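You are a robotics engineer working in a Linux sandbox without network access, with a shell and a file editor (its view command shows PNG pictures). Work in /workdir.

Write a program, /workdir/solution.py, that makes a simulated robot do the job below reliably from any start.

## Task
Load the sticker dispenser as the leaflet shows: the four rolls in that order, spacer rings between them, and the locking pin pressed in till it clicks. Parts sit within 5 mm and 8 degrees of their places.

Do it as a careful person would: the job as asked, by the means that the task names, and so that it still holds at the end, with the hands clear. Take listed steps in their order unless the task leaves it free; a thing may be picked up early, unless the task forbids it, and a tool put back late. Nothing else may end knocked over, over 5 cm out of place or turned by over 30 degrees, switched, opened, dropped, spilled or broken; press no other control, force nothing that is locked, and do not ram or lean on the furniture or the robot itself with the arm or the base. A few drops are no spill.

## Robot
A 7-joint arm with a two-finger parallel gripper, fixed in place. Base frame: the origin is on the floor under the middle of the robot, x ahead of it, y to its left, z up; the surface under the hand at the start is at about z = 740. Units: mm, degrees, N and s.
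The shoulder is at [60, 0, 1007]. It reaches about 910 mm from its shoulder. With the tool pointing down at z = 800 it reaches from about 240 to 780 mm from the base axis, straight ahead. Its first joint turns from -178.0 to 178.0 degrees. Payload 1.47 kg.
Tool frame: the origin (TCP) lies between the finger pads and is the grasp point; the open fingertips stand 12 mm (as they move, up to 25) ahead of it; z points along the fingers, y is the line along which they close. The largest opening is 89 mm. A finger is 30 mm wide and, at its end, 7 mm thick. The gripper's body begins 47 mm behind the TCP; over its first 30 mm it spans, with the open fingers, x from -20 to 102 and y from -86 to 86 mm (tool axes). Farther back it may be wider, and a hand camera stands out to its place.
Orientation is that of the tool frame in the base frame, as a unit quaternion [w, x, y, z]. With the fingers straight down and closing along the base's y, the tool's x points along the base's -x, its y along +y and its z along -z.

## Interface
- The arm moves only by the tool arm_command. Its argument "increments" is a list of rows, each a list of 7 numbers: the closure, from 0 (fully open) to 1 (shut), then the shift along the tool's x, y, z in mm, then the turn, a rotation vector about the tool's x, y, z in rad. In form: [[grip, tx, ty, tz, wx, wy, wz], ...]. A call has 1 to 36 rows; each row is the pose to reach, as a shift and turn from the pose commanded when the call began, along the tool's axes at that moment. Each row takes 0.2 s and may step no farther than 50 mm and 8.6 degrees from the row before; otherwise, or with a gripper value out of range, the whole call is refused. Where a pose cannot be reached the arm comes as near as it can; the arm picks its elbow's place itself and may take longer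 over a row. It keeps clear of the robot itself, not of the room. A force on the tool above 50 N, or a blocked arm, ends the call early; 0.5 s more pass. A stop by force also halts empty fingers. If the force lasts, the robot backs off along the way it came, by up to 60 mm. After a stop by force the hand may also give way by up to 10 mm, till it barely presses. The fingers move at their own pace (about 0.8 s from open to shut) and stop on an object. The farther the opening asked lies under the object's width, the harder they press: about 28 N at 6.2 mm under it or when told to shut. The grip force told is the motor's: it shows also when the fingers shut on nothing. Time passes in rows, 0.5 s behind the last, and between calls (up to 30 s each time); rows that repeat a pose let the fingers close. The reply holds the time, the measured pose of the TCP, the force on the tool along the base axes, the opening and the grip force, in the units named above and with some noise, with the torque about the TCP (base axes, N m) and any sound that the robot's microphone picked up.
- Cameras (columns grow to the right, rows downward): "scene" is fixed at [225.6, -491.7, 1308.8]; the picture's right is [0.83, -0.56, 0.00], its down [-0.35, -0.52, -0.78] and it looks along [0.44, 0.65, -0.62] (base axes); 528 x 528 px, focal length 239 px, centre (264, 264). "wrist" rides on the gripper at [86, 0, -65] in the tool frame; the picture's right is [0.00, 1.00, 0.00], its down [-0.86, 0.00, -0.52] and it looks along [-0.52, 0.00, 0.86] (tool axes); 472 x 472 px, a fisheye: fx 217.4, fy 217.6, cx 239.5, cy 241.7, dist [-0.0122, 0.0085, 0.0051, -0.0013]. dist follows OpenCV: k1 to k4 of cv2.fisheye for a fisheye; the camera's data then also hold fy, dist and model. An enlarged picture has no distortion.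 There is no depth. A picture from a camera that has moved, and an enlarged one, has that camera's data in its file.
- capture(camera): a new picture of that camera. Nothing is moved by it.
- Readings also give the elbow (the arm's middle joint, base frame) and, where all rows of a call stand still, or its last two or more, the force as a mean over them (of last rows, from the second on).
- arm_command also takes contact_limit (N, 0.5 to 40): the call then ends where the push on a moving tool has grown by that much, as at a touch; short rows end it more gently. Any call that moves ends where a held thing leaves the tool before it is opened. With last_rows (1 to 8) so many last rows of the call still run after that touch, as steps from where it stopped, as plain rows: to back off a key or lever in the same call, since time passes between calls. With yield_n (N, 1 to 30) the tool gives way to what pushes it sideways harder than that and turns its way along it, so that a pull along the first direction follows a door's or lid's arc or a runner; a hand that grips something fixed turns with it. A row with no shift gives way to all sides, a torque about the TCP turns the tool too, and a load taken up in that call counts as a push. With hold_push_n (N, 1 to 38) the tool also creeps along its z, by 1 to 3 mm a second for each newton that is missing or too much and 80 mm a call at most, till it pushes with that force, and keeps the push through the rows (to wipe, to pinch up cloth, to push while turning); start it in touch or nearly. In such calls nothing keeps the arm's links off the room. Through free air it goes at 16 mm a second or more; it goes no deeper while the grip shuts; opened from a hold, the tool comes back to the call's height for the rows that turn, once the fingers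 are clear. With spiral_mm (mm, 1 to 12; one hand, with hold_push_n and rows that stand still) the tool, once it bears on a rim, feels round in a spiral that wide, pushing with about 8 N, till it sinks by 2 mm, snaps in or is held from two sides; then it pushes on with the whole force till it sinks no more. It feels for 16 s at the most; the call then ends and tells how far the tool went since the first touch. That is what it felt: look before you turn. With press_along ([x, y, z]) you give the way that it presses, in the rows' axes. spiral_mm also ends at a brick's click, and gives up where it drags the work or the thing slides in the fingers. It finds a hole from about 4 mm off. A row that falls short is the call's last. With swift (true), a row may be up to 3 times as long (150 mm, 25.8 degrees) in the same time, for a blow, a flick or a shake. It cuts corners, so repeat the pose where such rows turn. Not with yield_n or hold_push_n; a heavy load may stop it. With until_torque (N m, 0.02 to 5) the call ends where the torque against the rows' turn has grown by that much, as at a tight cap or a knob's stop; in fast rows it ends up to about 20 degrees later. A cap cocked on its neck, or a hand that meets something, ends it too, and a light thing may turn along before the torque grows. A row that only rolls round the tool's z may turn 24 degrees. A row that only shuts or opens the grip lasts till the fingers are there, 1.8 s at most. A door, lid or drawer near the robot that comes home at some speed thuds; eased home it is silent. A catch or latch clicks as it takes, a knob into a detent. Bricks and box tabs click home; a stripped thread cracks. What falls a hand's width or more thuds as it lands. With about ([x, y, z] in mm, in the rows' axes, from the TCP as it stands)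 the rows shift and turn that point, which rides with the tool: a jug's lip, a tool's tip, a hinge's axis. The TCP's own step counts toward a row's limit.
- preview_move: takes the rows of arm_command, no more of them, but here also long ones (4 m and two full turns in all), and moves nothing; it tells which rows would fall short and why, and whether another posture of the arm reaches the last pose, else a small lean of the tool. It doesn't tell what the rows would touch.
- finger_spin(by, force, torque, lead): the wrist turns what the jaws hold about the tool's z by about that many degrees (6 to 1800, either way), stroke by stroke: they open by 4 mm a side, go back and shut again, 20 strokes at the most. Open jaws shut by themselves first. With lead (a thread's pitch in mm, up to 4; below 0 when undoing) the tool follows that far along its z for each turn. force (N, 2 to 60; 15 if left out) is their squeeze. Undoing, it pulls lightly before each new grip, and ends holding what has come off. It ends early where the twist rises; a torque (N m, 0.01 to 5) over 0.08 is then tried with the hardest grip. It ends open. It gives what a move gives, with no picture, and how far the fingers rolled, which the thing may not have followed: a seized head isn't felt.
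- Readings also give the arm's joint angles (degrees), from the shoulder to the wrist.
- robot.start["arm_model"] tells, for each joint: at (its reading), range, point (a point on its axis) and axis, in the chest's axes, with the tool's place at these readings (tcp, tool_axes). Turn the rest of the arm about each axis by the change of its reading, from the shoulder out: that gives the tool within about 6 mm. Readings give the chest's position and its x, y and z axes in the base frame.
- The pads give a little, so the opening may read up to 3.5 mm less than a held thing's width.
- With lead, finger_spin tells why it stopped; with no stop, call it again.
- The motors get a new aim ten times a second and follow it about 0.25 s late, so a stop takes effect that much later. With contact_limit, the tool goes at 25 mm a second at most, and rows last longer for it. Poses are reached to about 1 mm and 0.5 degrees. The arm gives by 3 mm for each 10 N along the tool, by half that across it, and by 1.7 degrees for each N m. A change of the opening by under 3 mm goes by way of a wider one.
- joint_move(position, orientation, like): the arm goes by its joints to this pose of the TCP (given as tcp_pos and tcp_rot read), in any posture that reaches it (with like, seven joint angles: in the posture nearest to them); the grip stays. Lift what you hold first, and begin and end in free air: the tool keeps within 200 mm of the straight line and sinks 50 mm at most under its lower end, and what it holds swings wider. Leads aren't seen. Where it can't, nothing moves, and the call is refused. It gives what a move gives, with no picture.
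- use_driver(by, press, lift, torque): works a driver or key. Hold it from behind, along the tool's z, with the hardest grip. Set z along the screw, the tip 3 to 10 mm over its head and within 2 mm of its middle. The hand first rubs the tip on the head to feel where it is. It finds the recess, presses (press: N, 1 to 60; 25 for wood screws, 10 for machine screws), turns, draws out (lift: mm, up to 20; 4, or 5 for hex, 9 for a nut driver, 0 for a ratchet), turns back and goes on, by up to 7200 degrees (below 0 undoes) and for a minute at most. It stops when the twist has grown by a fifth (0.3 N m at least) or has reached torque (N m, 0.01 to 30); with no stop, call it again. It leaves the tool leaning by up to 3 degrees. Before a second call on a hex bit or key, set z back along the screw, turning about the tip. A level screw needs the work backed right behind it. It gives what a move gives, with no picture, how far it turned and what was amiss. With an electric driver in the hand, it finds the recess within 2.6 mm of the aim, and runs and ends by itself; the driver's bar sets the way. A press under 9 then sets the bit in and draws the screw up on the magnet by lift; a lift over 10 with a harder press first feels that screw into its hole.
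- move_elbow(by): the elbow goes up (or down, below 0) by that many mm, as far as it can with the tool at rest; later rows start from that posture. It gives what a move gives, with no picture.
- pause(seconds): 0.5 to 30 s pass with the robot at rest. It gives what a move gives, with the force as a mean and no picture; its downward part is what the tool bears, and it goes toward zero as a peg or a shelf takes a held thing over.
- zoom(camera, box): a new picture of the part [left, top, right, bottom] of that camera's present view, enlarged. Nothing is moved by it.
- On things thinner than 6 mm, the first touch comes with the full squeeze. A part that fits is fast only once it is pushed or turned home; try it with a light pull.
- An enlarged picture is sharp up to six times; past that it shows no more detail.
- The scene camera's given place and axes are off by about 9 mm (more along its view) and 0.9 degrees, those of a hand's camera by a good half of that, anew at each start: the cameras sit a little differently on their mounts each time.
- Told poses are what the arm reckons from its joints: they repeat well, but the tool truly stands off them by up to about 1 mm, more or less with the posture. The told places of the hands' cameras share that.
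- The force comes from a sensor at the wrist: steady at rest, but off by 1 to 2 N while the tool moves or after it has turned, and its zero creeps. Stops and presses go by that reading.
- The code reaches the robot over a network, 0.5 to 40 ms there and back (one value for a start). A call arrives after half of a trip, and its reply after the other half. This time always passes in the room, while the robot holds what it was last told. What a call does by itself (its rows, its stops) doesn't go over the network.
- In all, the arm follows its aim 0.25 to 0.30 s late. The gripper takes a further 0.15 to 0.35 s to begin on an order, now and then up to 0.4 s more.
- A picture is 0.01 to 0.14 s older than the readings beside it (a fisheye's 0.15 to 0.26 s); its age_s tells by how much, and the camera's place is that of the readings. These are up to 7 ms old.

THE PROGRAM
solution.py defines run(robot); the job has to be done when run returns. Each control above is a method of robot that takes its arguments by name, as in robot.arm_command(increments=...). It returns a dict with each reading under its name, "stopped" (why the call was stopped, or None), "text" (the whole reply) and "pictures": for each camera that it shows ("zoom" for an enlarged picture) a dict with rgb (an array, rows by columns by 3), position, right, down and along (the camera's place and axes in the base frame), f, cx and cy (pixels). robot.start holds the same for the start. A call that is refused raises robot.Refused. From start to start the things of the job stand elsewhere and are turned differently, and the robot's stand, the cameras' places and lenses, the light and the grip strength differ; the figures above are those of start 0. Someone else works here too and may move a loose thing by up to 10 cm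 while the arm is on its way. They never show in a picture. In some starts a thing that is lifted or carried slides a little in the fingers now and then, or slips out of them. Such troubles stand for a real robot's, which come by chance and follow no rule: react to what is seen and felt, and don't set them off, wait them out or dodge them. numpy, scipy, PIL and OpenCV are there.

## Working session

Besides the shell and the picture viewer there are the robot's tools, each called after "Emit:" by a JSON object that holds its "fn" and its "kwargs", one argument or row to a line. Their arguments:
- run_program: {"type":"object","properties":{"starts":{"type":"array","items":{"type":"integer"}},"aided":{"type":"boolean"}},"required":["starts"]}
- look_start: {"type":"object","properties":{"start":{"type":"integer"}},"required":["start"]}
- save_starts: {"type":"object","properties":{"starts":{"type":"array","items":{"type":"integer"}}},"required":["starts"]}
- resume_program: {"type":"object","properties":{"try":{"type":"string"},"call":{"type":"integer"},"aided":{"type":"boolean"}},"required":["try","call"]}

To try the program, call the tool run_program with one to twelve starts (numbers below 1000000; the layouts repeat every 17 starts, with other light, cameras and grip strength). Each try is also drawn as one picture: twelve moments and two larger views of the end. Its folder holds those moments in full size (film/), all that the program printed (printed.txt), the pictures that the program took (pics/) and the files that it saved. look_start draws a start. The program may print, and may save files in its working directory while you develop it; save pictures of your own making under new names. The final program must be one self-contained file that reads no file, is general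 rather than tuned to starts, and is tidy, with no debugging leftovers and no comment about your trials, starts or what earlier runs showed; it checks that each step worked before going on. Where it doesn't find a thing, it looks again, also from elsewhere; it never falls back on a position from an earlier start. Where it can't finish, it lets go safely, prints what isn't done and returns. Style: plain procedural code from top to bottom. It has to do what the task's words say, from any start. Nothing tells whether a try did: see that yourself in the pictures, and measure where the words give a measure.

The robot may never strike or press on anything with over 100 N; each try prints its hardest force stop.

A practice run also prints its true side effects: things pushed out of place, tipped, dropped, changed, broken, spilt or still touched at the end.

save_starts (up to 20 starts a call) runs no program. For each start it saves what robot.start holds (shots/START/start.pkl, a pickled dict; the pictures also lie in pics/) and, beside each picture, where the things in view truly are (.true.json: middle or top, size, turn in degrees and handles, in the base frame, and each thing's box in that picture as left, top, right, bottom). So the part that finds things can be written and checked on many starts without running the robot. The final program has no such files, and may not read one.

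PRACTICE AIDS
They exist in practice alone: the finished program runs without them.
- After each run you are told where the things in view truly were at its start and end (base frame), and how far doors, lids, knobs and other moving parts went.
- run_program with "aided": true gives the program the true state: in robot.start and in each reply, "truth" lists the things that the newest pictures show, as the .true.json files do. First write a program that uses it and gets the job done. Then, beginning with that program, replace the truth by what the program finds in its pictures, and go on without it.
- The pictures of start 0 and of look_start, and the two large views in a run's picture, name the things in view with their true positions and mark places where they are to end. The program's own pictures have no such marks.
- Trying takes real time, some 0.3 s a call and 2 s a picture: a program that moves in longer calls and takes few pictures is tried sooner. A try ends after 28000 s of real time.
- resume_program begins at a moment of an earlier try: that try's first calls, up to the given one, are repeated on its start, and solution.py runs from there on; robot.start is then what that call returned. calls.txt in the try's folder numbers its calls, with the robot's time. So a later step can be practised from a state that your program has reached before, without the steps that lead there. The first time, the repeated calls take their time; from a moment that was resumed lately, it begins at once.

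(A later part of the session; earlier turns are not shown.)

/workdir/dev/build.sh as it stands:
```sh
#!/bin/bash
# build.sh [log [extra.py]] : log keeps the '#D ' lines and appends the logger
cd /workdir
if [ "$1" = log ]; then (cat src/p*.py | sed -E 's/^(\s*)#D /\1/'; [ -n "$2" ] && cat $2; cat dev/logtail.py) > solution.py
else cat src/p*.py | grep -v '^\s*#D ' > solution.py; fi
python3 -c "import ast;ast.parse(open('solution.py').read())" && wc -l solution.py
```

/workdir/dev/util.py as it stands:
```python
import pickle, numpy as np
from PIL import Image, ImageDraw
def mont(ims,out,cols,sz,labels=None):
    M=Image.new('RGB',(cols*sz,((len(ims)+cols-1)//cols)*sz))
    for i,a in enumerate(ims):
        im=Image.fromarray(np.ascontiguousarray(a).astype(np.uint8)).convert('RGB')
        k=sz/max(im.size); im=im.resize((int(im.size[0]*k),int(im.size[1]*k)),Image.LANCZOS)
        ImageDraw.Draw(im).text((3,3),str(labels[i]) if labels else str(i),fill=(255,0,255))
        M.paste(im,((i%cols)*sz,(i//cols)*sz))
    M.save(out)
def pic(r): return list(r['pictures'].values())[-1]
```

```bash
cd /workdir && cat src/p7_load.py dev/inject.py dev/logtail.py dev/rep.py dev/tr.py dev/ed.py; cat /tmp/a.py
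```

```text
# ---------------------------------------------------------------- rolls and rings onto the rod

def entry_of(name):
    return ROD_TIP + shape_of(name)["half"] + 12


def rod_pose(seat, x, roll):
    """The tool's pose with a disc at x on the rod."""
    return on_rod(x) @ frame(turn(X * roll)) @ inverse(seat)


def plan_threading(name, x, seat, spare):
    """The least roll about the rod at which the hand can push the disc to x, or nearly, and how far; or None."""
    opening = 2 * shape_of(name)["radius"] + 17
    fixed = {key: world["places"][key] for key in ("leaflet", "dispenser")}
    for roll in 0, 8, -8, 16, -16, 24, -24, 32, -32:
        start, end = rod_pose(seat, entry_of(name), roll), rod_pose(seat, x, roll)
        way = [start, lifted(start, CARRY_HEIGHT + 20), end, *way_out(end)[3:]]
        if (start[2, 2] < -0.7 and all(reachable(pose, spare) for pose in way)
                and all(clearance(pose, opening, {"leaflet": fixed["leaflet"]}) > 8 + spare / 2 for pose in way)):
            for stop in np.arange(x, x + 12, 1.5):
                if clearance(rod_pose(seat, stop, roll), opening, fixed) > 1.5:
                    return roll, stop
    return None


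def thread_disc(name, x):
    """Carry the held disc to the rod's tip, line it up by sight and push it on; tell whether its seat allowed that."""
    entry = entry_of(name)
    for _ in range(3):
        threading = plan_threading(name, x, arm["held"][1], 0)
        if threading is None:
            return False
        travel(lifted(rod_pose(arm["held"][1], entry, threading[0]), CARRY_HEIGHT + 20))
        above = close_up(apply(on_rod(25), -40 * Z), 125)
        if check_dispenser([above]):
            break
        find_dispenser()
    threading = check_held() and plan_threading(name, x, arm["held"][1], 0)
    if not threading:
        return False
    roll, stop = threading
    world["at the rod"] = name
    move(shifted(rod_pose(arm["held"][1], entry, roll), 50 * Z))
    if not feel(rod_pose(arm["held"][1], entry, roll), 8):
        raise Trouble("the way to the rod's tip is blocked")
    if not (check_held(solids_of("dispenser")) and check_dispenser([above, close_up(on_rod(30)[:3, 3], 90)])):
        raise Trouble(f"the part '{name}' is not lined up with the rod")
    start, end = (rod_pose(arm["held"][1], at, roll) for at in (entry, stop - 1))
    move(start)
    if ease_in(end, -on_rod(0)[:3, 0], 8) > 12:
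        feel(start, 8, tries=3)
        raise Trouble(f"the part '{name}' does not go on the rod")
    let_go()
    return True


def place_on_rod(name, x, view):
    """Where on the rod, from x out, the picture shows the disc; None if it does not."""
    shape, others = shape_of(name), solids_of(*others_than(name))
    pose = shifted(on_rod((x + ROD_TIP) / 2), -1.3 * Z)
    guesses = [shifted(on_rod(x), -1.3 * Z), sweep(shape, [pose], [((ROD_TIP - x) / 2 + 4) * pose[:3, 0]], 2, [view], others)[0][1]]
    share, fit = best_fit(shape, guesses, [view], (3, 2, 1.5, 1), (3, 1, 0.3, 0, 1.5, 1.5), others, pose[:3, :3], 0.4)
    score = rate(shape, fit, np.zeros((1, 3)), [view], 2, others)[0]
    place = (inverse(on_rod(0)) @ fit)[:3, 3]
    #D dbg('on rod', name, share, score, place, x)
    return place[0] if share > 0.55 and score > 0.38 and place[0] > x - 5 and np.linalg.norm(place[1:]) < 5 else None


def view_rod(x, turned):
    """A picture of the rod round x, from its tip's side or turned from there, that shows the dispenser in its place."""
    for _ in range(3):
        middle, side = on_rod(x)[:3, 3], bearing(on_rod(0)[:, 0]) + turned
        look_from(middle + 170 * Z + 110 * heading(side), np.clip(wrap(side - bearing(middle - SHOULDER)), -120, 120))
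        view = close_up(middle, 125)
        if check_dispenser([view]):
            return view
        find_dispenser()
    raise Trouble("the rod cannot be seen")


def look_at_rod(name, x):
    """The disc's place on the rod, or None if it is not seen there from any side."""
    places = (place_on_rod(name, x, view_rod((x + ROD_TIP) / 2, turned)) for turned in (0, 50, -50))
    return next((place for place in places if place is not None), None)


def push_home(name, at, x):
    """Grip a disc that hangs short of its place on the rod, and slide it there."""
    world["places"][name] = shifted(on_rod(at), -1.3 * Z)
    grip = plan_grip(name, working_seats(name), lambda seat: plan_threading(name, x, seat, 0), others_than(name), 0)
    if grip is None:
        raise Trouble(f"the part '{name}' cannot be gripped on the rod")
    close_on(name, grip)
    ease_in(shifted(arm["aim"], (x - 1 - at) * on_rod(0)[:3, 0]), -on_rod(0)[:3, 0], 4)
    let_go()


def load_disc(name, x, order):
    """A disc may stay a little short of its place where the next one will push it on."""
    slack = 2.5 if name == order[-1] else 14
    for attempt in range(12):
        try:
            if not arm["held"] and world.get("at the rod") == name:
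                at = look_at_rod(name, x)
                if at is not None and at < x + slack:
                    world["loaded"] |= {name: x}
                    return set_dispenser(world["places"]["dispenser"])
                if at is not None:
                    push_home(name, at, x)
                    continue
                world["at the rod"] = None
            if not arm["held"]:
                find_disc(name, order)
                pick_up(name, lambda seat, spare: plan_threading(name, x, seat, spare))
            if not thread_disc(name, x):
                lay_down()
        except Trouble as trouble:
            print("Trying again:", trouble)
            recover()
            if attempt % 2:
                world["places"].pop(name, None)
    raise Lost(f"the part '{name}' is not on the rod")


def places_on_rod(order):
    widths = np.array([12.0 if kind_of(name) == "ring" else 25.0 for name in order])
    return dict(zip(order, ROD_ROOT + np.cumsum(widths) - widths / 2))


# ---------------------------------------------------------------- the pin

def pin_in_hole(depth, spin=0):
    """The pin's pose with its tip that deep in the rod's hole."""
    return on_rod(ROD_HOLE) @ frame(turn(Z * spin) @ turn(Y * 90), Z * (ROD_RADIUS + PIN_TIP - depth))


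def plan_pinning(seat, spare):
    """The turn about the hole at which the hand can start the pin in it, the camera best toward the rod's tip; or None."""
    def camera_side(spin):
        return abs(bearing((inverse(on_rod(ROD_HOLE)) @ pin_in_hole(0, spin) @ inverse(seat) @ world["mount"])[:3, 3]))

    if not is_square(seat) or apply(inverse(seat), hand_corners(18)[0])[:, 0].min() > HEAD_HALF - 6:
        return None
    for spin in sorted(range(0, 360, 12), key=camera_side):
        way = way_out(pin_in_hole(PIN_START, spin) @ inverse(seat))
        way.append(shifted(way[0], (PIN_START + 45) * Z))
        if all(reachable(pose, spare) and clearance(pose, 36, others_than("pin")) > 3 + spare / 4 for pose in way):
            return spin
    return None


def start_pin():
    """Carry the held pin over the hole, line it up by sight and ease it in; tell whether its seat allowed that."""
    for _ in range(3):
        spin = plan_pinning(arm["held"][1], 0)
        if spin is None:
            return False
        travel(pin_in_hole(-45, spin) @ inverse(arm["held"][1]))
        above = close_up(apply(on_rod(40), -30 * Z), 110)
        if check_dispenser([above]):
            break
        find_dispenser()
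    spin = plan_pinning(arm["held"][1], 0) if check_held() else None
    if spin is None:
        return False
    world["at the rod"] = "pin"
    move(pin_in_hole(-22, spin) @ inverse(arm["held"][1]))
    if not feel(pin_in_hole(-8, spin) @ inverse(arm["held"][1]), 5, 2.5):
        raise Trouble("the way to the hole is blocked")
    if not (check_held() and check_dispenser([above, close_up(pin_in_hole(PIN_TIP)[:3, 3], 45)])):
        raise Trouble("the pin is not lined up with the hole")
    sight = unit((camera_of(arm) - pin_in_hole(0))[:3, 3] * [1, 1, 0])
    for toward, beside in (0, 0), (1.6, 0), (-1.6, 0), (3.2, 0), (-3.2, 0), (0, 1.6), (0, -1.6):
        hand = inverse(arm["held"][1])
        start, end = (shifted(pin_in_hole(depth, spin) @ hand, toward * sight + beside * np.cross(Z, sight))
                      for depth in (-4, PIN_START))
        move(start, 5)
        left = ease_in(end, -Z, 4)
        if left < 5:
            let_go()
            return True
        move(shifted(arm["aim"], (PIN_START + 4 - left) * Z), 5)
    raise Trouble("the pin does not go into its hole")


def pin_stands():
    """Look, if need be from several sides, whether the pin stands in its hole; it may lean a little."""
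    for turned in 0, 60, -60:
        view_rod(ROD_HOLE, turned)
        pose, pivot = pin_in_hole(16), frame(place=pin_in_hole(PIN_TIP + 8)[:3, 3])
        views, others = [close_up(pose[:3, 3], 50)], solids_of(*others_than("pin"))
        leaning = [pivot @ frame(turn(5 * heading(angle))) @ inverse(pivot) @ pose for angle in range(0, 360, 45)]
        guesses = [guess for poses in ([pose], leaning) for _, guess in sweep(SHAPES["pin"], poses, [12 * Z], 1, views, others)]
        share, fit = best_fit(SHAPES["pin"], guesses, views, (2, 1.5, 1, 1), (0.7, 0.7, 3, 1.5, 1.5, 0), others, enough=0.4)
        #D dbg('in hole', share, (pin_in_hole(0) - fit)[:3, 3], fit[:3, 0])
        if share > 0.4:
            return True
    return False


def pressing_pose(depth):
    """The tool's pose with the shut fingertips on the head of the pin at that depth."""
    top = apply(pin_in_hole(depth), -HEAD_HALF * X)
    azimuth, toward_tip = bearing(top - SHOULDER), bearing(on_rod(0)[:, 0])
    for lean, turned in product((0, 8, 16, 24), (60, -60, 90, -90, 30, -30, 0, 120, -120)):
        rotation = from_polar(azimuth, 0, 0, wrap(toward_tip + turned - azimuth), 0, -lean, 0)[:3, :3]
        tips = box((-12, 12), (-7, 7), (tip_reach(0),)) @ rotation.T
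        pose = frame(rotation, top - tips[tips[:, 2] < tips[:, 2].min() + 1].mean(0))
        if all(reachable(at, 8) and clearance(at, 0, others_than("pin")) > 6 for at in (shifted(pose, h * Z) for h in (-8, 50))):
            return pose
    raise Trouble("the pin's head is out of reach")


def press_pin():
    """Press on the pin's head with the shut fingertips till it clicks, or stands as deep as it can."""
    home, arm["clicked"] = pressing_pose(PIN_HOME), False
    travel(shifted(home, 55 * Z))
    set_opening(0)
    for force in 14, 22, 32:
        move(shifted(home, 28 * Z))
        feel(shifted(home, -0.7 * force * Z), force, 1.5, 1)
        short = (arm["tool"] - home)[2, 3]
        #D dbg('press', float(short), arm["force"], arm["clicked"])
        if arm["clicked"] or short < 1.5 and force > 20:
            return move(shifted(home, 55 * Z))
    raise Trouble("the pin did not click home")


def load_pin():
    for _ in range(12):
        try:
            if not arm["held"] and world.get("at the rod") == "pin":
                if pin_stands():
                    press_pin()
                    if pin_stands():
                        return
                world["at the rod"] = None
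            if not arm["held"]:
                find_pin()
                pick_up("pin", plan_pinning)
            if not start_pin():
                lay_down()
        except Trouble as trouble:
            print("Trying again:", trouble)
            recover()
    raise Lost("the pin is not home")


# ---------------------------------------------------------------- the job

def stand_down():
    """Put down what is still held, and leave the hand well clear."""
    try:
        recover()
        if arm["held"]:
            lay_down()
        move(lifted(arm["aim"], CARRY_HEIGHT + 70))
    except (Trouble, arm["robot"].Refused) as trouble:
        print("The hand could not be cleared:", trouble)


def run(robot):
    begin(robot)
    missing = ["the rolls", "the spacer rings", "pin"]
    try:
        unfold(survey_pose(-80 if polar(arm["aim"])[0] < -20 else 40))
        order = get_bearings()
        missing = order + ["pin"]
        for name, x in places_on_rod(order).items():
            load_disc(name, x, order)
            missing.remove(name)
        load_pin()
        print("Done:", ", ".join(order), "and the pin are in place.")
    except (Lost, Trouble, robot.Refused) as trouble:
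        print(f"Not done: {trouble}. Still to be put on: {', '.join(missing)}.")
    stand_down()


# ---- practice only: let go of each part once, at a random moment
_I={'rows':0,'at':None,'done':set(),'rng':None}
def _inject(kw):
    name=_TAG[0]
    if not arm.get('held') or name in _I['done'] or arm['grip']!=1: return kw
    if _I['at'] is None: _I.update(at=int(_I['rng'].integers(3,58)),rows=0)
    rows=[list(r) for r in kw['increments']]; k=_I['at']-_I['rows']; _I['rows']+=len(rows)
    if k>=len(rows): return kw
    k=min(k,26); rows=(rows[:k+3]+[list(rows[:k+3][-1]) for _ in range(10)])[:k+10]
    for r in rows[k:k+4]: r[0]=float(np.clip(1-(arm['opening']+7)/FULL_OPENING,0,1))
    _I['done'].add(name); dbg('DROP',name,_I['at']); _I['at']=None
    start=arm['aim']; last=rows[-1]; _I['aim']=start@frame(Rotation.from_rotvec(last[4:]).as_matrix(),last[1:4])
    return {'increments':rows}
def run(robot):
    begin(robot); _I['rng']=np.random.default_rng(int(robot.start['pictures']['wrist']['rgb'].sum())); res=[]
    unfold(survey_pose(-80 if polar(arm["aim"])[0] < -20 else 40))
    order=get_bearings(); x=ROD_ROOT
    for name in order+['pin']:
        _TAG[0]=name; n=_N[0]; w=12. if 'ring' in name else 25.; world['failed grips'].clear()
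        try:
            load_pin() if name=='pin' else load_disc(name,x+w/2,order)
            x+=w; res.append('%s %d'%(name,_N[0]-n))
        except Lost as e:
            dbg('LOST',e); res.append('%s LOST'%name); world['at the rod']=None; stand_down()
        dbg('END',name)
    _print(', '.join(res)); stand_down()


# ---- dev logging
import pickle as _pk, sys as _sys, time as _time, traceback as _tb
_LOG=[]; _TXT=[]; _N=[0]; _TAG=['']; _TRUTH=[None]
def dbg(*a):
    _TXT.append('[%d] '%_N[0]+' '.join(np.array2string(x,precision=2,suppress_small=True) if isinstance(x,np.ndarray) else ('%.2f'%x if isinstance(x,float) else str(x)) for x in a))
_print=print
def print(*a):
    dbg('PRINT',*a)
    if '_inject' not in globals(): _print(*a)
class _Proxy:
    def __init__(s,r): s.r=r; s.start=r.start; s.Refused=r.Refused; _TRUTH[0]=r.start.get('truth')
    def __getattr__(s,n):
        def f(**kw):
            fr=_sys._getframe(1); names=[]
            while fr and len(names)<7 and fr.f_code.co_name!='run': names.append(fr.f_code.co_name); fr=fr.f_back
            if n=='arm_command' and '_inject' in globals(): kw=_inject(kw)
            rep=getattr(s.r,n)(**kw); _N[0]+=1
            if rep.get('truth'): _TRUTH[0]=rep['truth']
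            e={k:v for k,v in rep.items() if k not in('pictures','text')}
            e.update(n=_N[0],call=n,stack=names,tag=_TAG[0],pics={k:{a:b for a,b in p.items() if a!='rgb'} for k,p in rep.get('pictures',{}).items()},opening=arm.get('opening'),mount=world.get('mount'),places=dict(world.get('places',{})),table=world.get('table'),held=arm.get('held'),kw=kw)
            _LOG.append(e)
            if 'tcp_pos' in rep: dbg(n,'<'.join(names[1:5]),len(kw.get('increments',[])),rep['tcp_pos'],'F',rep['wrist_force'],'w',rep['grip_width'],'J',[round(j) for j in rep['joint angles']],rep.get('heard') or '',(rep['stopped'] or '')[:90])
            else: dbg(n,'<'.join(names[1:5]))
            return rep
        return f
_run=run
def run(robot):
    t0=_time.process_time()
    try: _run(_Proxy(robot))
    except Exception: _TXT.append(_tb.format_exc()); _print(_tb.format_exc()[-600:])
    finally:
        _TXT.append('cpu %.1f'%(_time.process_time()-t0))
        _pk.dump({'log':_LOG,'told':world.get('told mount'),'table colour':world.get('table colour'),'start':{k:v for k,v in robot.start.items() if k!='pictures'}},open('log2.pkl','wb')); open('mylog.txt','w').write('\n'.join(_TXT)+'\n')
import sys,re,pickle,numpy as np
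run=sys.argv[1]; want=sys.argv[2:] 
D=pickle.load(open(f'/workdir/runs/{run}/log2.pkl','rb')); L={e['n']:e for e in D['log']}
def truth(n,key):
    for k in range(n,n+14):
        e=L.get(k)
        y=[(*[int(c) for c in t['centre']],int(t['yaw']),t.get('tilt')) for t in (e and e.get('truth') or []) if key in t['name'] and 'cradle' not in t['name']]
        if y and (key!='ring' or len(y)==3): return y
    return y
last=None
for l in open(f'/workdir/runs/{run}/mylog.txt'):
    m=re.match(r'\[(\d+)\] (.*)',l.rstrip())
    if not m: continue
    n,t=int(m[1]),m[2]; tag=L.get(n+1,L.get(n,{})).get('tag','') if not t.startswith(('END','LOST')) else L[n]['tag']
    if want and tag not in want: continue
    t=re.sub(r'(\d\.\d\d)\d+',r'\1',re.sub(r'\s+',' ',t))
    if t.startswith('DROP'): print(n,t,L[n+1]['stack'][1:4],L[n+1]['tcp_pos'],'->',truth(n+2,tag.split()[0]))
    elif t.startswith(('PRINT','LOST','grip')) or want and t.startswith(('look','on rod','in hole','press','held','refit')):
        t=t.replace('PRINT Trying again: ','! ')
        if t!=last: print('  ',n,t[:130])
        last=t
import pickle,sys,numpy as np
D=pickle.load(open(f'/workdir/runs/{sys.argv[1]}/log2.pkl','rb')); a,b=int(sys.argv[2]),int(sys.argv[3]); names=sys.argv[4:]
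for e in D['log']:
    if a<=e['n']<=b and 'tcp_pos' in e:
        y=[(t['name'][:6],*[int(c) for c in t['centre']],int(t['yaw']),t.get('tilt')) for t in e.get('truth') or [] if any(n in t['name'] for n in names)]
        print(e['n'],'<'.join(e['stack'][1:3]),len(e['kw'].get('increments',[])),e['time'],e['tcp_pos'],e['wrist_force'],e['grip_width'],e['grip_force'],e.get('heard') or '',(e['stopped'] or '')[:40],*y)
def sub(f,a,b):
    f='/workdir/src/'+f; s=open(f).read(); assert s.count(a)==1,(f,a,s.count(a)); open(f,'w').write(s.replace(a,b))
def fn(f,name,new):
    """replace a top-level function"""
    import re
    f='/workdir/src/'+f; s=open(f).read(); a=s.index('def %s('%name); m=re.search(r'\n\n\n(?=\S)',s[a:])
    b=a+m.start() if m else len(s.rstrip('\n'))
    open(f,'w').write(s[:a]+new.strip('\n')+s[b:] if new else s[:a]+s[b+3:])
import re,time
exec(open('/workdir/dev/off.py').read())
for f in sorted(glob.glob('/workdir/src/p*.py')): exec(compile(re.sub(r'(?m)^(\s*)#D ',r'\1',open(f).read()),f,'exec'))
def setup(run,n):
    V=load2(run); e=[e for e in world['log'] if e['n']==n][0]; world['mount']=e['mount']; world['places']=dict(e['places']); world['loaded']={}; world['failed grips']=[]
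    map_table(V['survey'][:5]); arm['aim']=tool_of([x for x in world['log'] if x['n']<=n and 'tcp_pos' in x][-1]); return V
V=setup('017_start43',55); vs=[v for v in V['all'] if v['n'] in (55,57)]
t=time.time(); s,p=fit_disc('blue',world['places']['blue'][:3,3],20,vs,solids_of(*others_than('blue'))); print(s,p[:3,3],p[:3,0],time.time()-t)
world['places']['blue']=along(p[:3,0],p[:3,3])
t=time.time(); choose_grip('blue',lambda seat,spare: plan_threading('blue',-89.5,seat,spare)); print(time.time()-t)
V=setup('017_start48',269); t=time.time(); choose_grip('pin',plan_pinning); print(time.time()-t)
vs=[v for v in V['all'] if v['n'] in (244,246,248)]; s,p=fit_pin(np.array([146,-808,770.]),45,vs,solids_of(*others_than('pin'))); print(s,p[:3,3],p[:3,0])
```

```bash
cd /workdir && ls runs | tail -8; python3 dev/rep.py 018_start61 | cut -c1-170 | head -70
```

```text
017_start46
017_start48
017_start49
017_start52
018_start57
018_start58
018_start59
018_start61
   32 grip blue 21 [-1. 0. 0.] [4.6 0. 2. ] 54.00 17 True 14 1.00 [ 0. 0. 55.]
42 DROP blue 22 ['rest', 'travel', 'thread_disc'] [274.7, -563.2, 905.4] -> [(2, -178, 58, 161, 0)]
   43 ! the part 'blue' has slipped out of the fingers
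   108 LOST the part 'blue' is not to be found
   113 grip ring 1 21 [-1. 0. 0.] [10.55 0. 2. ] 57.70 17 True 14 0.03 [ 0. 0. 55.]
123 DROP ring 1 30 ['rest', 'travel', 'thread_disc'] [473.8, -405.3, 914.6] -> [(682, -218, 777, -13, 90), (561, -388, 746, -173, 180), (658, -325, 777, -13, 90)]
   124 ! the part 'ring 1' has slipped out of the fingers
   140 grip ring 1 21 [-1. 0. 0.] [10.55 0. 2. ] 57.70 17 True 14 0.05 [ 0. 0. 55.]
   150 ! the part 'ring 1' has slipped out of the fingers
   167 ! there is no way to grip the part 'ring 1'
   249 LOST the part 'ring 1' is not on the rod
   255 grip red 22 [-1. 0. 0.] [4.6 0. 6. ] 54.00 17 True 14 1.15 [ 0. 0. 55.]
   264 ! the part 'red' has slipped out of the fingers
   283 grip red 21 [-1. 0. 0.] [4.6 0. 2. ] 54.00 17 True 14 0.14 [ 0. 0. 55.]
292 DROP red 18 ['<genexpr>', 'feel', '<genexpr>'] [324.1, -538.9, 826.3] -> [(321, -546, 778, -57, 90)]
   293 ! the part 'red' has slipped out of the fingers
   311 grip red 22 [-1. 0. 0.] [4.6 0. 6. ] 54.00 17 True 14 1.24 [ 0. 0. 55.]
   340 grip ring 2 21 [-1. 0. 0.] [10.55 0. 2. ] 57.70 17 True 14 0.05 [ 0. 0. 55.]
   349 ! the part 'ring 2' has slipped out of the fingers
   367 grip ring 2 21 [-1. 0. 0.] [10.55 0. 2. ] 57.70 17 True 14 0.05 [ 0. 0. 55.]
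377 DROP ring 2 43 ['rest', 'travel', 'thread_disc'] [442.0, -425.1, 915.2] -> [(1100, 153, 6, -65, 180), (566, -386, 746, -171, 180), (497, -409, 746, -148, 180)]
   378 ! the part 'ring 2' has slipped out of the fingers
   394 ! there is no way to grip the part 'ring 2'
   476 LOST the part 'ring 2' is not on the rod
   482 grip yellow 21 [-1. 0. 0.] [4.6 0. 2. ] 54.00 17 True 14 0.32 [ 0. 0. 55.]
492 DROP yellow 31 ['rest', 'travel', 'thread_disc'] [307.5, -532.2, 911.8] -> [(354, -602, 767, 33, 90)]
   493 ! the part 'yellow' has slipped out of the fingers
   509 grip yellow 4 [0.99 0. 0.1 ] [-4.57 0. 5.52] 54.00 17 True 14 6.56 [ 0. 0. 55.]
   520 ! the part 'yellow' has slipped out of the fingers
   538 grip yellow 21 [-1. 0. 0.] [4.6 0. 2. ] 54.00 17 True 14 0.76 [ 0. 0. 55.]
   659 LOST the part 'ring 3' is not to be found
   664 grip green 22 [-1. 0. 0.] [4.6 0. 6. ] 54.00 17 True 14 1.85 [ 0. 0. 55.]
672 DROP green 5 ['<genexpr>', 'feel', '<genexpr>'] [274.8, -573.7, 825.9] -> [(270, -577, 775, 123, 90)]
   673 ! the part 'green' has slipped out of the fingers
   694 grip green 21 [-1. 0. 0.] [4.6 0. 2. ] 54.00 17 True 14 0.02 [ 0. 0. 55.]
   705 ! the part 'green' has slipped out of the fingers
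   721 grip green 22 [-1. 0. 0.] [4.6 0. 6. ] 54.00 17 True 14 1.75 [ 0. 0. 55.]
   728 ! the part 'green' is not where it was
   734 grip green 22 [-1. 0. 0.] [4.6 0. 6. ] 54.00 17 True 14 1.77 [ 0. 0. 55.]
   741 ! the part 'green' is not where it was
   757 grip green 22 [-1. 0. 0.] [4.6 0. 6. ] 54.00 17 True 14 1.51 [ 0. 0. 55.]
   802 grip pin 123 [1. 0. 0.] [-42. 0. 20.] 5.94 17 False 2 6.49 [ 0. 0. 55.]
814 DROP pin 27 ['rest', 'travel', 'lay_down'] [81.6, -512.2, 900.5] -> [(176, -525, 747, -7, 82)]
   815 ! the part 'pin' has slipped out of the fingers
   838 grip pin 12 [0.74 0. 0.67] [-7. 0. 20.] 17.50 17 True 14 34.33 [ 0. 0. 55.]
   849 ! the part 'pin' has slipped out of the fingers
   875 grip pin 408 [ 0.4 0.91 -0.14] [ 0. 0. 15.] 86.16 17 True 2 25.74 [20. 0. 55.]
   884 ! the fingers did not close well on the part 'pin'
   908 grip pin 46 [1. 0. 0.] [ 6. 0. 20.] 17.50 17 False 14 10.72 [ 0. 0. 55.]
```

```bash
cd /workdir && python3 dev/rep.py 018_start59 | cut -c1-170 | head -70; cat dev/off.py
```

```text
   31 grip blue 11 [0.98 0. 0.21] [-4.5 0. 9.04] 54.00 17 True 14 12.43 [ 0. 0. 55.]
40 DROP blue 13 ['rest', 'move', 'pick_up'] [745.8, -100.7, 899.9] -> [(747, -103, 775, 169, 90)]
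   41 ! the part 'blue' has slipped out of the fingers
   56 grip blue 11 [0.98 0. 0.21] [-4.5 0. 9.04] 54.00 17 True 14 15.18 [ 0. 0. 55.]
   88 grip ring 1 9 [0.98 0. 0.21] [-10.32 0. -0.19] 57.70 17 True 14 12.19 [ 0. 0. 55.]
101 DROP ring 1 30 ['rest', 'move', 'thread_disc'] [755.8, 242.4, 867.8] -> [(624, 480, 777, -27, 90), (600, 430, 777, 155, 90), (750, 231, 782, 115, 90)]
   102 ! the part 'ring 1' has slipped out of the fingers
   127 grip ring 1 11 [0.98 0. 0.21] [-10.32 0. 7.81] 57.70 17 True 14 12.09 [ 0. 0. 55.]
   157 grip red 11 [0.98 0. 0.21] [-4.5 0. 9.04] 54.00 17 True 14 13.50 [ 0. 0. 55.]
167 DROP red 12 ['rest', 'move', 'pick_up'] [769.9, 17.4, 900.0] -> [(770, 14, 775, 169, 90)]
   168 ! the part 'red' has slipped out of the fingers
   184 grip red 11 [0.98 0. 0.21] [-4.5 0. 9.04] 54.00 17 True 2 13.20 [ 0. 0. 55.]
   214 grip ring 2 9 [0.98 0. 0.21] [-10.32 0. -0.19] 57.70 17 True 14 12.04 [ 0. 0. 55.]
225 DROP ring 2 24 ['rest', 'travel', 'thread_disc'] [755.2, 242.3, 920.3] -> [(624, 480, 777, -27, 90), (840, 4, 768, 87, 90), (615, 172, 814, 118, 90)]
   226 ! the part 'ring 2' has slipped out of the fingers
   245 grip ring 2 12 [0.95 0. 0.31] [-10.03 0. -1.26] 57.70 17 True 14 17.94 [ 0. 0. 55.]
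   256 ! the part 'ring 2' has slipped out of the fingers
   274 grip ring 2 5 [-0.82 0. 0.57] [-11. 0. 15.] 57.70 17 True 2 55.49 [ 0. 0. 55.]
   291 ! the way to the rod's tip is blocked
# offline helpers: load the sources and logs
import sys,pickle,time,numpy as np
sys.path.insert(0,'/workdir/dev')
from util import mont,pic
import os
for f in sorted(os.listdir('/workdir/src')):
    if f.startswith('p') and f.endswith('.py'): exec(compile(open('/workdir/src/'+f).read(),f,'exec'))
np.set_printoptions(precision=2,suppress=True,linewidth=170)
def tool_of(r):
    q=r['tcp_rot']; return frame(Rotation.from_quat([*q[1:],q[0]]).as_matrix(),r['tcp_pos'])
def load(run):
    L=pickle.load(open(f'/workdir/runs/{run}/log.pkl','rb')); s=L[0][1]; world.clear()
    world['told mount']=world['mount']=inverse(tool_of(s))@camera_pose(s['pictures']['wrist']); world['table']=740.; world['places']={}
    V={}
    for t,r in L[1:]:
        if t=='scene' or 'last' not in r: continue
        v=make_view(pic(r),r['last']['grip_width']); v['truth']=r.get('truth'); v['rgb']=pic(r)['rgb']; V.setdefault(t,[]).append(v)
    learn_table_colour((V.get('survey') or list(V.values())[0])[0]['image'])
    return V
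def true_pose(t):
    c=np.array(t['centre']); n=t['name']; R=turn(Z*t['yaw'])
    if 'dispenser' in n or 'cradle' in n: return frame(R,[c[0],c[1],740])
    if 'leaflet' in n: return frame(R,[c[0],c[1],740]-R[:,1]*92)
    if 'pin' in n:
        ax=-(R@turn(X*t['tilt']))[:,2]; return along(ax,c-21.5*ax)
    return frame(turn(Z*(t['yaw']+90)),c)
def kind(t):
    n=t['name']; return {'sticker dispenser':'dispenser','spacer ring':'ring','locking pin':'pin','roll cradle':'cradle','spacer cradle':None}.get(n,n.split()[0])
def things(v,k): return [true_pose(t) for t in v['truth'] if kind(t)==k]
def draw(v,*items,k=2):
    im=cv2.resize(v['rgb'],None,fx=k,fy=k,interpolation=cv2.INTER_CUBIC)
    for it in items:
        P=outline(SHAPES[it[0]],it[1],v,it[2] if len(it)>2 else ())[0]
        for q in project(v,P): cv2.circle(im,tuple(int(round(x)) for x in ((q+.5)*k-.5)*4),7,(255,0,255),-1,cv2.LINE_AA,2)
    return im
RUNS=['009_start%d'%s for s in (1,2,3,7,9,10,11,15)]
import json,glob
def start_truth(run):
    n=int(run.split('start')[1])%17
    T=json.load(open(glob.glob(f'/workdir/shots/{n}/pics/*scene.true.json')[0]))
    T=T if isinstance(T,list) else T['things']
    return T
def err(p,t): 
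    if p is None: return None
    d=inverse(t)@p; return np.r_[d[:3,3],turn_of(d[:3,:3])].round(1)
def tr(run,k): return [true_pose(t) for t in start_truth(run) if kind(t)==k]
from PIL import Image
def load2(run,mount=None):
    """views by tag (and by caller) of a run made with dev/build.sh log"""
    D=pickle.load(open(f'/workdir/runs/{run}/log2.pkl','rb')); world.clear()
    world.update({'told mount':D['told'],'mount':D['told'] if mount is None else mount,'table':740.,'places':{}})
    files=sorted((f for f in glob.glob(f'/workdir/runs/{run}/pics/*.png') if '/000_' not in f),key=lambda f:int(os.path.basename(f).split('_')[0]))
    V={}; world['log']=D['log']; [e['stack'].extend(['']*3) for e in D['log']]; T=list(D['start'].get('truth') or [])
    for e in D['log']:
        for k,p in e['pics'].items():
            if e['call'] not in('capture','zoom'): continue
            p=dict(p); p['rgb']=np.array(Image.open(files.pop(0)).convert('RGB'))
            v=make_view(p,e['opening']); v.update(rgb=p['rgb'],truth=e.get('truth'),e=e,n=e['n']); V.setdefault(e['tag'] or e['stack'][1],[]).append(v); V.setdefault('all',[]).append(v)
    learn_table_colour(V['all'][0]['image'])
    return V
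def tr2(V,k):
    out=[]
    for v in V['all']:
        for p in things(v,k):
            if all(distance(p,q)>5 for q in out): out.append(p)
    return out
RUNS2=['011_start1','011_start9']+['012_start%d'%s for s in (20,24,27,28,29,31,32,22,33,25)]
def dbg(*a): print(*[round(float(x),2) if isinstance(x,float) else x for x in a])
def derr(p,t):
    d=inverse(t)@p; a=d[:3,0]*np.sign(d[0,0]); return np.r_[d[:3,3],np.degrees(a[1:])].round(1)
```

```bash
cd /workdir && for r in "146 151 ring" "260 265 red" "345 350 ring" "516 521 yellow" "701 706 green" "845 850 pin"; do python3 dev/tr.py 018_start61 $r | cut -c1-260; echo; done; python3 dev/tr.py 018_start59 252 257 ring | cut -c1-260;  python3 dev/tr.py 018_start59 284 296 ring | cut -c1-260
```

```text
146 <genexpr><feel 11 374.3 [684.6, -207.4, 778.0] [0.1, -0.1, 0.1] 75.2 0.0   ('spacer', 682, -218, 777, -13, 90) ('spacer', 561, -388, 746, -173, 180) ('spacer', 658, -325, 777, -13, 90)
148 set_opening<close_on 1 376.3 [684.5, -207.2, 778.5] [0.2, -0.1, -0.2] 57.6 27.6   ('spacer', 682, -218, 777, -12, 90) ('spacer', 561, -388, 746, -173, 180) ('spacer', 658, -325, 777, -13, 90)
149 <genexpr><feel 11 379.1 [684.6, -207.4, 834.0] [0.1, 0.1, -0.3] 57.6 27.8   ('spacer', 682, -218, 832, -13, 90) ('spacer', 561, -388, 746, -173, 180) ('spacer', 658, -325, 777, -13, 90)
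150 rest<move 6 381.7 [685.0, -206.9, 900.0] [-0.1, -0.2, 0.1] 0.0 22.4 thud stopped in row 6: the held thing left th ('spacer', 1041, -305, 769, 167, 90) ('spacer', 561, -388, 746, -173, 180) ('spacer', 658, -325, 777, -13, 90)
151 set_opening<recover 1 383.1 [685.0, -207.0, 900.0] [0.0, -0.2, -0.1] 24.8 0.0   ('spacer', 1172, -247, 769, -74, 90) ('spacer', 561, -388, 746, -173, 180) ('spacer', 658, -325, 777, -13, 90)

260 rest<move 3 667.9 [325.1, -537.1, 833.6] [-1.5, -0.5, -0.5] 71.2 0.0   ('red st', 319, -541, 775, 123, 90)
261 <genexpr><feel 11 670.7 [324.0, -538.4, 778.7] [0.1, 0.3, -0.1] 71.2 0.0   ('red st', 319, -541, 775, 123, 90)
263 set_opening<close_on 1 672.7 [323.9, -538.5, 779.1] [0.2, 0.0, 0.1] 53.6 27.6   ('red st', 319, -541, 775, 123, 90)
264 <genexpr><feel 11 676.4 [324.2, -538.2, 834.0] [0.1, -0.1, 0.1] 0.0 20.6  stopped in row 11: the held thing left t ('red st', 319, -541, 775, -57, 90)
265 set_opening<recover 1 677.8 [324.2, -538.3, 834.1] [0.1, 0.0, 0.0] 24.8 0.0   ('red st', 319, -541, 775, -57, 90)

345 rest<move 3 859.6 [660.9, -315.7, 832.5] [-0.4, 0.2, 0.1] 74.4 0.1   ('spacer', 1100, 153, 6, -65, 180) ('spacer', 561, -388, 746, -173, 180) ('spacer', 658, -325, 777, -13, 90)
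346 <genexpr><feel 11 862.4 [660.6, -314.6, 778.1] [0.1, -0.1, -0.1] 74.4 0.1   ('spacer', 1100, 153, 6, -65, 180) ('spacer', 561, -388, 746, -173, 180) ('spacer', 658, -325, 777, -13, 90)
348 set_opening<close_on 1 864.5 [660.7, -314.6, 778.3] [0.1, -0.1, -0.1] 57.6 27.0   ('spacer', 1100, 153, 6, -65, 180) ('spacer', 561, -388, 746, -173, 180) ('spacer', 658, -325, 777, -12, 90)
349 <genexpr><feel 11 867.9 [660.7, -314.9, 833.2] [0.2, 0.1, -0.3] 0.0 22.4  stopped in row 11: the held thing left t ('spacer', 1100, 153, 6, -65, 180) ('spacer', 561, -388, 746, -173, 180) ('spacer', 658, -325, 777, 167, 90)
350 set_opening<recover 1 869.1 [660.7, -314.9, 833.2] [0.2, -0.1, 0.0] 24.8 0.0   ('spacer', 1100, 153, 6, -65, 180) ('spacer', 561, -388, 746, -173, 180) ('spacer', 658, -325, 777, 167, 90)

517 set_opening<close_on 1 1300.9 [356.8, -604.7, 772.3] [0.1, 0.2, 0.1] 53.1 27.4   ('yellow', 354, -602, 767, 33, 90)
518 <genexpr><feel 11 1303.7 [357.0, -604.7, 827.5] [-0.1, 0.0, -0.4] 53.1 28.2   ('yellow', 354, -602, 822, 33, 90)
519 rest<move 6 1305.4 [357.2, -605.0, 899.8] [-0.2, 0.0, -0.6] 53.1 27.8   ('yellow', 355, -602, 894, 33, 90)
520 rest<travel 9 1308.1 [380.3, -436.4, 919.3] [-0.7, -0.2, -0.3] 0.0 21.7 thud stopped in row 9: the held thing left th ('yellow', 352, -446, 780, -179, 90)
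521 set_opening<recover 1 1309.5 [380.3, -436.4, 919.3] [-1.0, -0.4, -0.2] 24.8 0.1   ('yellow', 352, -446, 780, -179, 90)

702 set_opening<close_on 1 1735.3 [275.5, -574.7, 776.1] [-0.9, -0.7, 2.4] 53.6 27.6   ('green ', 271, -577, 775, 122, 90)
703 <genexpr><feel 11 1738.0 [275.4, -574.3, 831.0] [-0.2, 0.0, -0.5] 53.6 27.2   ('green ', 271, -577, 830, 123, 90)
704 rest<move 6 1739.8 [275.3, -574.2, 899.9] [-0.2, 0.0, -0.3] 53.6 27.7   ('green ', 271, -577, 899, 123, 90)
705 rest<travel 32 1747.5 [380.2, -437.6, 920.2] [1.4, 0.4, 0.6] 0.0 20.3 thud stopped in row 32: the held thing left t ('green ', 380, -432, 780, -18, 90)
706 set_opening<recover 1 1749.0 [380.2, -437.6, 920.2] [1.6, 0.3, 0.6] 24.8 0.0   ('green ', 380, -432, 780, -18, 90)

846 set_opening<close_on 1 2066.4 [148.7, -520.0, 770.9] [0.0, 0.2, 0.1] 17.6 27.8   ('lockin', 176, -526, 747, 9, 82)
847 <genexpr><feel 11 2069.2 [149.0, -519.4, 825.4] [0.3, -0.1, -0.1] 17.6 27.5   ('lockin', 176, -525, 802, 9, 82)
848 rest<move 6 2070.9 [148.9, -519.1, 899.7] [0.1, -0.3, 0.1] 17.6 27.3   ('lockin', 176, -525, 876, 9, 82)
849 rest<travel 18 2074.7 [368.7, -428.5, 929.8] [3.0, -1.1, 0.8] 0.0 22.6  stopped in row 16: the held thing left t ('lockin', 388, -424, 760, -170, 82)
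850 set_opening<recover 1 2076.4 [366.9, -428.6, 929.9] [0.4, -1.9, 0.2] 24.8 0.1   ('lockin', 389, -425, 760, -142, 82)

253 set_opening<close_on 1 519.8 [628.9, 489.3, 779.2] [0.0, 0.0, 0.0] 57.6 27.6   ('spacer', 624, 480, 778, 157, 90) ('spacer', 840, 4, 768, 87, 90) ('spacer', 615, 172, 814, 118, 90)
254 <genexpr><feel 11 522.5 [628.5, 489.1, 833.8] [0.0, 0.1, -0.2] 57.6 27.5   ('spacer', 624, 480, 832, 158, 90) ('spacer', 840, 4, 768, 87, 90) ('spacer', 615, 172, 814, 118, 90)
255 rest<move 6 524.3 [628.7, 489.9, 899.5] [0.0, -0.1, -0.1] 57.6 28.0   ('spacer', 624, 481, 898, 156, 90) ('spacer', 840, 4, 768, 87, 90) ('spacer', 615, 172, 814, 118, 90)
256 rest<travel 12 526.3 [713.5, 351.0, 910.7] [-0.2, -0.1, -0.4] 0.0 22.1 thud stopped in row 8: the held thing left th ('spacer', 713, 322, 746, 30, 0) ('spacer', 840, 4, 768, 87, 90) ('spacer', 615, 172, 814, 118, 90)
257 set_opening<recover 1 527.7 [715.1, 348.5, 912.1] [-0.1, -0.1, 0.0] 24.8 0.1   ('spacer', 713, 322, 746, 30, 0) ('spacer', 840, 4, 768, 87, 90) ('spacer', 615, 172, 814, 118, 90)
284 <genexpr><feel 11 593.0 [708.7, 324.7, 819.6] [0.0, -0.1, 0.0] 56.8 27.6   ('spacer', 714, 323, 801, 30, 0) ('spacer', 840, 4, 768, 87, 90) ('spacer', 615, 172, 814, 118, 90)
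285 rest<move 7 595.0 [707.8, 325.0, 899.9] [-0.1, -0.2, 0.0] 56.8 27.2   ('spacer', 713, 323, 881, 30, 0) ('spacer', 840, 4, 768, 87, 90) ('spacer', 615, 172, 814, 118, 90)
286 rest<travel 21 599.9 [730.9, 230.6, 920.5] [-0.8, -1.1, -1.0] 56.8 27.9   ('spacer', 748, 240, 914, -63, 90) ('spacer', 840, 4, 768, 87, 90) ('spacer', 615, 172, 814, 118, 90)
289 rest<move 5 601.7 [729.1, 228.5, 871.8] [-0.8, -1.0, -0.9] 56.8 27.7   ('spacer', 746, 238, 865, -63, 90) ('spacer', 840, 4, 768, 87, 90) ('spacer', 615, 172, 814, 118, 90)
290 <genexpr><feel 10 604.1 [728.9, 227.7, 841.3] [-0.3, -0.2, 1.9] 56.8 27.6  stopped in row 9: the force on the tool  ('spacer', 746, 237, 835, -64, 89) ('spacer', 840, 4, 768, 87, 90) ('spacer', 615, 172, 814, 117, 90)
291 <genexpr><feel 4 605.3 [729.2, 228.9, 840.8] [-0.6, -0.2, 2.5] 56.8 27.9  stopped in row 4: the force on the tool  ('spacer', 746, 238, 834, -64, 89) ('spacer', 840, 4, 768, 87, 90) ('spacer', 615, 172, 814, 117, 90)
292 recover<load_disc 4 606.7 [729.2, 228.8, 898.8] [-0.2, -0.1, -0.5] 56.8 27.5   ('spacer', 745, 237, 892, -64, 88) ('spacer', 840, 4, 768, 87, 90) ('spacer', 615, 172, 814, 117, 90)
293 rest<travel 3 607.9 [729.3, 228.0, 918.8] [-0.2, 0.0, -0.3] 56.8 28.3   ('spacer', 745, 237, 912, -64, 88) ('spacer', 840, 4, 768, 87, 90) ('spacer', 615, 172, 814, 117, 90)
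296 rest<move 5 609.7 [730.0, 229.2, 870.8] [0.0, 0.1, -0.2] 56.8 27.7   ('spacer', 745, 238, 864, -64, 88) ('spacer', 840, 4, 768, 87, 90) ('spacer', 615, 172, 814, 117, 90)
```

```bash
cd /workdir && python3 dev/rep.py 018_start57 | cut -c1-150 | grep -v "has slipped" | head -40; echo; python3 dev/rep.py 018_start58 | cut -c1-150 | grep -v "has slipped"| head -40; grep -h "in hole\|\] press" runs/01[678]*/mylog.txt | cut -c1-110
```

```text
   31 grip blue 21 [-1. 0. 0.] [4.6 0. 2. ] 54.00 17 True 14 1.02 [ 0. 0. 55.]
42 DROP blue 32 ['rest', 'travel', 'thread_disc'] [548.4, -264.8, 918.8] -> [(537, -340, 767, -165, 90)]
   58 grip blue 29 [-0.99 0. 0.1 ] [4.57 0. 9.52] 54.00 17 True 14 4.91 [ 0. 0. 55.]
   91 grip ring 1 21 [-1. 0. 0.] [10.55 0. 2. ] 57.70 17 True 14 0.05 [ 0. 0. 55.]
109 DROP ring 1 50 ['ease_in', 'thread_disc', 'load_disc'] [564.6, -250.7, 823.0] -> [(783, 68, 777, -41, 90), (748, 26, 777, 140, 90), (577, -258, 78
   134 grip ring 1 21 [-1. 0. 0.] [10.55 0. 2. ] 57.70 17 True 14 0.08 [ 0. 0. 55.]
   165 grip red 21 [-1. 0. 0.] [4.6 0. 2. ] 54.00 17 True 14 0.30 [ 0. 0. 55.]
183 DROP red 57 ['ease_in', 'thread_disc', 'load_disc'] [560.0, -255.6, 820.6] -> [(569, -252, 780, -62, 90)]
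   209 grip red 22 [-1. 0. 0.] [4.6 0. 6. ] 54.00 17 True 14 1.61 [ 0. 0. 55.]
   238 grip ring 2 21 [-1. 0. 0.] [10.55 0. 2. ] 57.70 17 True 14 0.12 [ 0. 0. 55.]
255 DROP ring 2 47 ['rest', 'move', 'thread_disc'] [556.9, -257.5, 826.4] -> [(782, 69, 777, 140, 90), (558, -242, 782, -60, 90), (690, -182, 814, 121
   280 grip ring 2 21 [-1. 0. 0.] [10.55 0. 2. ] 57.70 17 True 14 0.17 [ 0. 0. 55.]
   307 grip yellow 23 [-1. 0. 0.] [ 4.6 0. 10. ] 54.00 17 True 14 2.02 [ 0. 0. 55.]
321 DROP yellow 51 ['<genexpr>', 'feel', 'thread_disc'] [553.1, -257.4, 829.9] -> [(553, -259, 780, -61, 90)]
   345 grip yellow 21 [-1. 0. 0.] [4.6 0. 2. ] 54.00 17 True 14 0.50 [ 0. 0. 55.]
   374 grip ring 3 30 [-0.98 0. -0.21] [10.32 0. 4.19] 57.70 17 True 14 11.89 [ 0. 0. 55.]
387 DROP ring 3 33 ['rest', 'move', 'thread_disc'] [552.9, -255.7, 866.7] -> [(563, -252, 781, 117, 90), (659, -200, 814, -61, 90), (692, -182, 814, 1
   411 grip ring 3 21 [-1. 0. 0.] [10.55 0. 2. ] 57.70 17 True 14 0.03 [ 0. 0. 55.]
   438 grip green 23 [-1. 0. 0.] [ 4.6 0. 10. ] 54.00 17 True 14 2.72 [ 0. 0. 55.]
452 DROP green 44 ['<genexpr>', 'feel', 'thread_disc'] [551.4, -256.5, 852.9] -> [(545, -247, 780, -55, 90)]
   476 grip green 0 [1. 0. 0.] [-4.6 0. 2. ] 54.00 17 True 14 1.59 [ 0. 0. 55.]
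   517 grip pin 0 [0. 0. 1.] [0. 0. 8.] 17.50 17 True 14 0.24 [ 0. 0. 55.]
536 DROP pin 54 ['ease_in', 'start_pin', 'load_pin'] [585.5, -238.5, 880.4] -> [(435, -305, 747, 113, 82)]

   30 grip blue 21 [-1. 0. 0.] [4.6 0. 2. ] 54.00 17 True 14 0.00 [ 0. 0. 55.]
40 DROP blue 30 ['rest', 'travel', 'thread_disc'] [612.1, 12.1, 917.1] -> [(651, -207, 752, 144, 180)]
   56 grip blue 48 [-0.57 0. -0.82] [ 0. 0. 17.] 54.00 17 False 2 34.36 [ 0. 0. 55.]
   77 grip blue 21 [-1. 0. 0.] [4.6 0. 2. ] 54.00 17 True 14 1.04 [ 0. 0. 55.]
   109 grip ring 1 21 [-1. 0. 0.] [10.55 0. 2. ] 57.70 17 True 14 0.09 [ 0. 0. 55.]
123 DROP ring 1 44 ['<genexpr>', 'feel', 'thread_disc'] [618.6, 50.0, 824.9] -> [(631, 455, 777, -55, 90), (605, 407, 777, -15, 90), (613, 64, 782, -2
   149 grip ring 1 21 [-1. 0. 0.] [10.55 0. 2. ] 57.70 17 True 14 0.05 [ 0. 0. 55.]
   181 grip red 21 [-1. 0. 0.] [4.6 0. 2. ] 54.00 17 True 14 0.45 [ 0. 0. 55.]
194 DROP red 37 ['rest', 'move', 'thread_disc'] [615.8, 48.6, 866.9] -> [(614, 54, 780, -23, 90)]
   219 grip red 22 [-1. 0. 0.] [4.6 0. 6. ] 54.00 17 True 14 0.53 [ 0. 0. 55.]
   248 grip ring 2 21 [-1. 0. 0.] [10.55 0. 2. ] 57.70 17 True 14 0.10 [ 0. 0. 55.]
266 DROP ring 2 55 ['ease_in', 'thread_disc', 'load_disc'] [621.5, 61.4, 817.3] -> [(631, 455, 777, -29, 90), (617, 48, 759, 67, 180), (672, 196, 814,
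   292 ! there is no way to grip the part 'ring 2'
   311 grip ring 2 89 [ 0.82 0. -0.57] [-11. 0. 15.] 57.70 17 True 2 55.37 [ 0. 0. 55.]
   329 ! the part 'ring 2' is not lined up with the rod
   349 grip yellow 22 [-1. 0. 0.] [4.6 0. 6. ] 54.00 17 True 14 0.92 [ 0. 0. 55.]
358 DROP yellow 12 ['rest', 'move', 'pick_up'] [557.0, -238.0, 899.6] -> [(558, -245, 775, -160, 90)]
   374 grip yellow 21 [-1. 0. 0.] [4.6 0. 2. ] 54.00 17 True 14 0.75 [ 0. 0. 55.]
   401 grip ring 3 30 [-0.98 0. -0.21] [10.32 0. 4.19] 57.70 17 True 14 11.96 [ 0. 0. 55.]
411 DROP ring 3 22 ['rest', 'travel', 'thread_disc'] [654.1, 214.2, 910.6] -> [(656, 275, 769, -24, 90), (659, 161, 814, -21, 90), (672, 196, 814, -21
   428 grip ring 3 0 [1. 0. 0.] [-10.55 0. 2. ] 57.70 17 True 14 0.07 [ 0. 0. 55.]
   455 grip green 22 [-1. 0. 0.] [4.6 0. 6. ] 54.00 17 True 14 1.86 [ 0. 0. 55.]
473 DROP green 56 ['ease_in', 'thread_disc', 'load_disc'] [622.2, 55.1, 830.5] -> [(614, 48, 780, -20, 90)]
   498 grip green 0 [1. 0. 0.] [-4.6 0. 2. ] 54.00 17 True 14 0.44 [ 0. 0. 55.]
   538 grip pin 366 [ 0.66 -0.71 0.24] [ 0. 0. 21.] 43.33 17 True 2 5.89 [ 0. 0. 55.]
548 DROP pin 36 ['rest', 'travel', 'lay_down'] [473.0, 208.1, 900.6] -> [(399, 30, 747, -41, 82)]
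   567 grip pin 12 [0.74 0. 0.67] [-7. 0. 20.] 17.50 17 True 14 34.22 [ 0. 0. 55.]
[334] in hole 0.7051858 [-0.06 -0.03 15.33] [-0.    0.01 -1.  ]
[337] press -0.03 [-1.5  2.  13.4] True
[342] in hole 0.71798915 [ 0.05 -0.11 27.43] [-0.01  0.01 -1.  ]
[345] press -0.13 [-1.9  2.6 12.8] False
[350] in hole 0.7306482 [-0.14 -0.29 26.89] [-0.01  0.   -1.  ]
[353] press -0.13 [-1.5  2.3 13.6] False
[358] in hole 0.68519956 [-0.12 -0.16 27.49] [-0.01  0.01 -1.  ]
[361] press -0.13 [-1.8  1.8 12.3] False
[366] in hole 0.70437425 [-0.13 -0.08 28.2 ] [-0.02  0.03 -1.  ]
[369] press -0.13 [-1.5  2.5 12.9] False
[374] in hole 0.70931685 [-0.14 -0.09 28.13] [-0.02  0.03 -1.  ]
[377] press -0.03 [-2.2  2.3 12.4] False
[382] in hole 0.700854 [-0.18 -0.13 28.38] [-0.02  0.03 -1.  ]
[385] press -0.23 [-1.4  2.5 12.7] False
[390] in hole 0.71411085 [-0.12 -0.11 28.16] [-0.02  0.03 -1.  ]
[393] press -0.13 [-2.4  2.5 14. ] False
[398] in hole 0.6978023 [-0.17 -0.2  27.98] [-0.02  0.02 -1.  ]
[401] press -0.13 [-1.7  2.5 13.8] False
[406] in hole 0.70814544 [-0.17 -0.23 27.67] [-0.01  0.02 -1.  ]
[409] press -0.23 [-1.9  2.1 12.2] False
[289] in hole 0.32390863 [ 0.03  0.   15.47] [ 0.   -0.02 -1.  ]
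[286] in hole 0.7756344 [ 3.29  1.14 15.81] [ 0.07  0.02 -1.  ]
[291] press 1.07 [-1.1 -0.7  1.8] True
[296] in hole 0.741517 [-0.16  0.26 24.67] [-0.01 -0.01 -1.  ]
[280] in hole 0.72900206 [-0.22 -0.35 13.4 ] [ 0. -0. -1.]
[285] press -0.21 [-2.4 -0.6 13.2] True
[289] in hole 0.7748239 [ 3.27  0.96 28.17] [ 0.12  0.02 -0.99]
[288] in hole 0.68491554 [-0.2  -0.18 12.4 ] [-0.02 -0.01 -1.  ]
[292] press -0.13 [-2.1  1.3 12.9] True
[296] in hole 0.7573229 [ 2.92  2.58 18.64] [ 0.08  0.07 -0.99]
[542] in hole 0.4924275 [-0.18  0.41  7.35] [-0.  0. -1.]
[546] press -9.10 [ 0.  -0.4 -0.1] False
[548] press -14.90 [-0.2 -0.1 -0.1] False
[552] in hole 0.5112178 [ 3.18 -3.34 25.93] [ 0.07 -0.08 -0.99]
[602] in hole 0.6660575 [-0.53  0.16 15.6 ] [-0.01 -0.01 -1.  ]
[606] press 0.18 [ 0.  -0.2  0.6] True
[610] in hole 0.7928524 [ 0.03  3.7  19.26] [ 0.01  0.11 -0.99]
[935] in hole 0.74757093 [-1.22 -3.5  14.97] [-0.02 -0.07 -1.  ]
[939] press 0.74 [0.  0.3 1. ] True
[943] in hole 0.794806 [-1.34 -3.45 29.26] [-0.01 -0.06 -1.  ]
```

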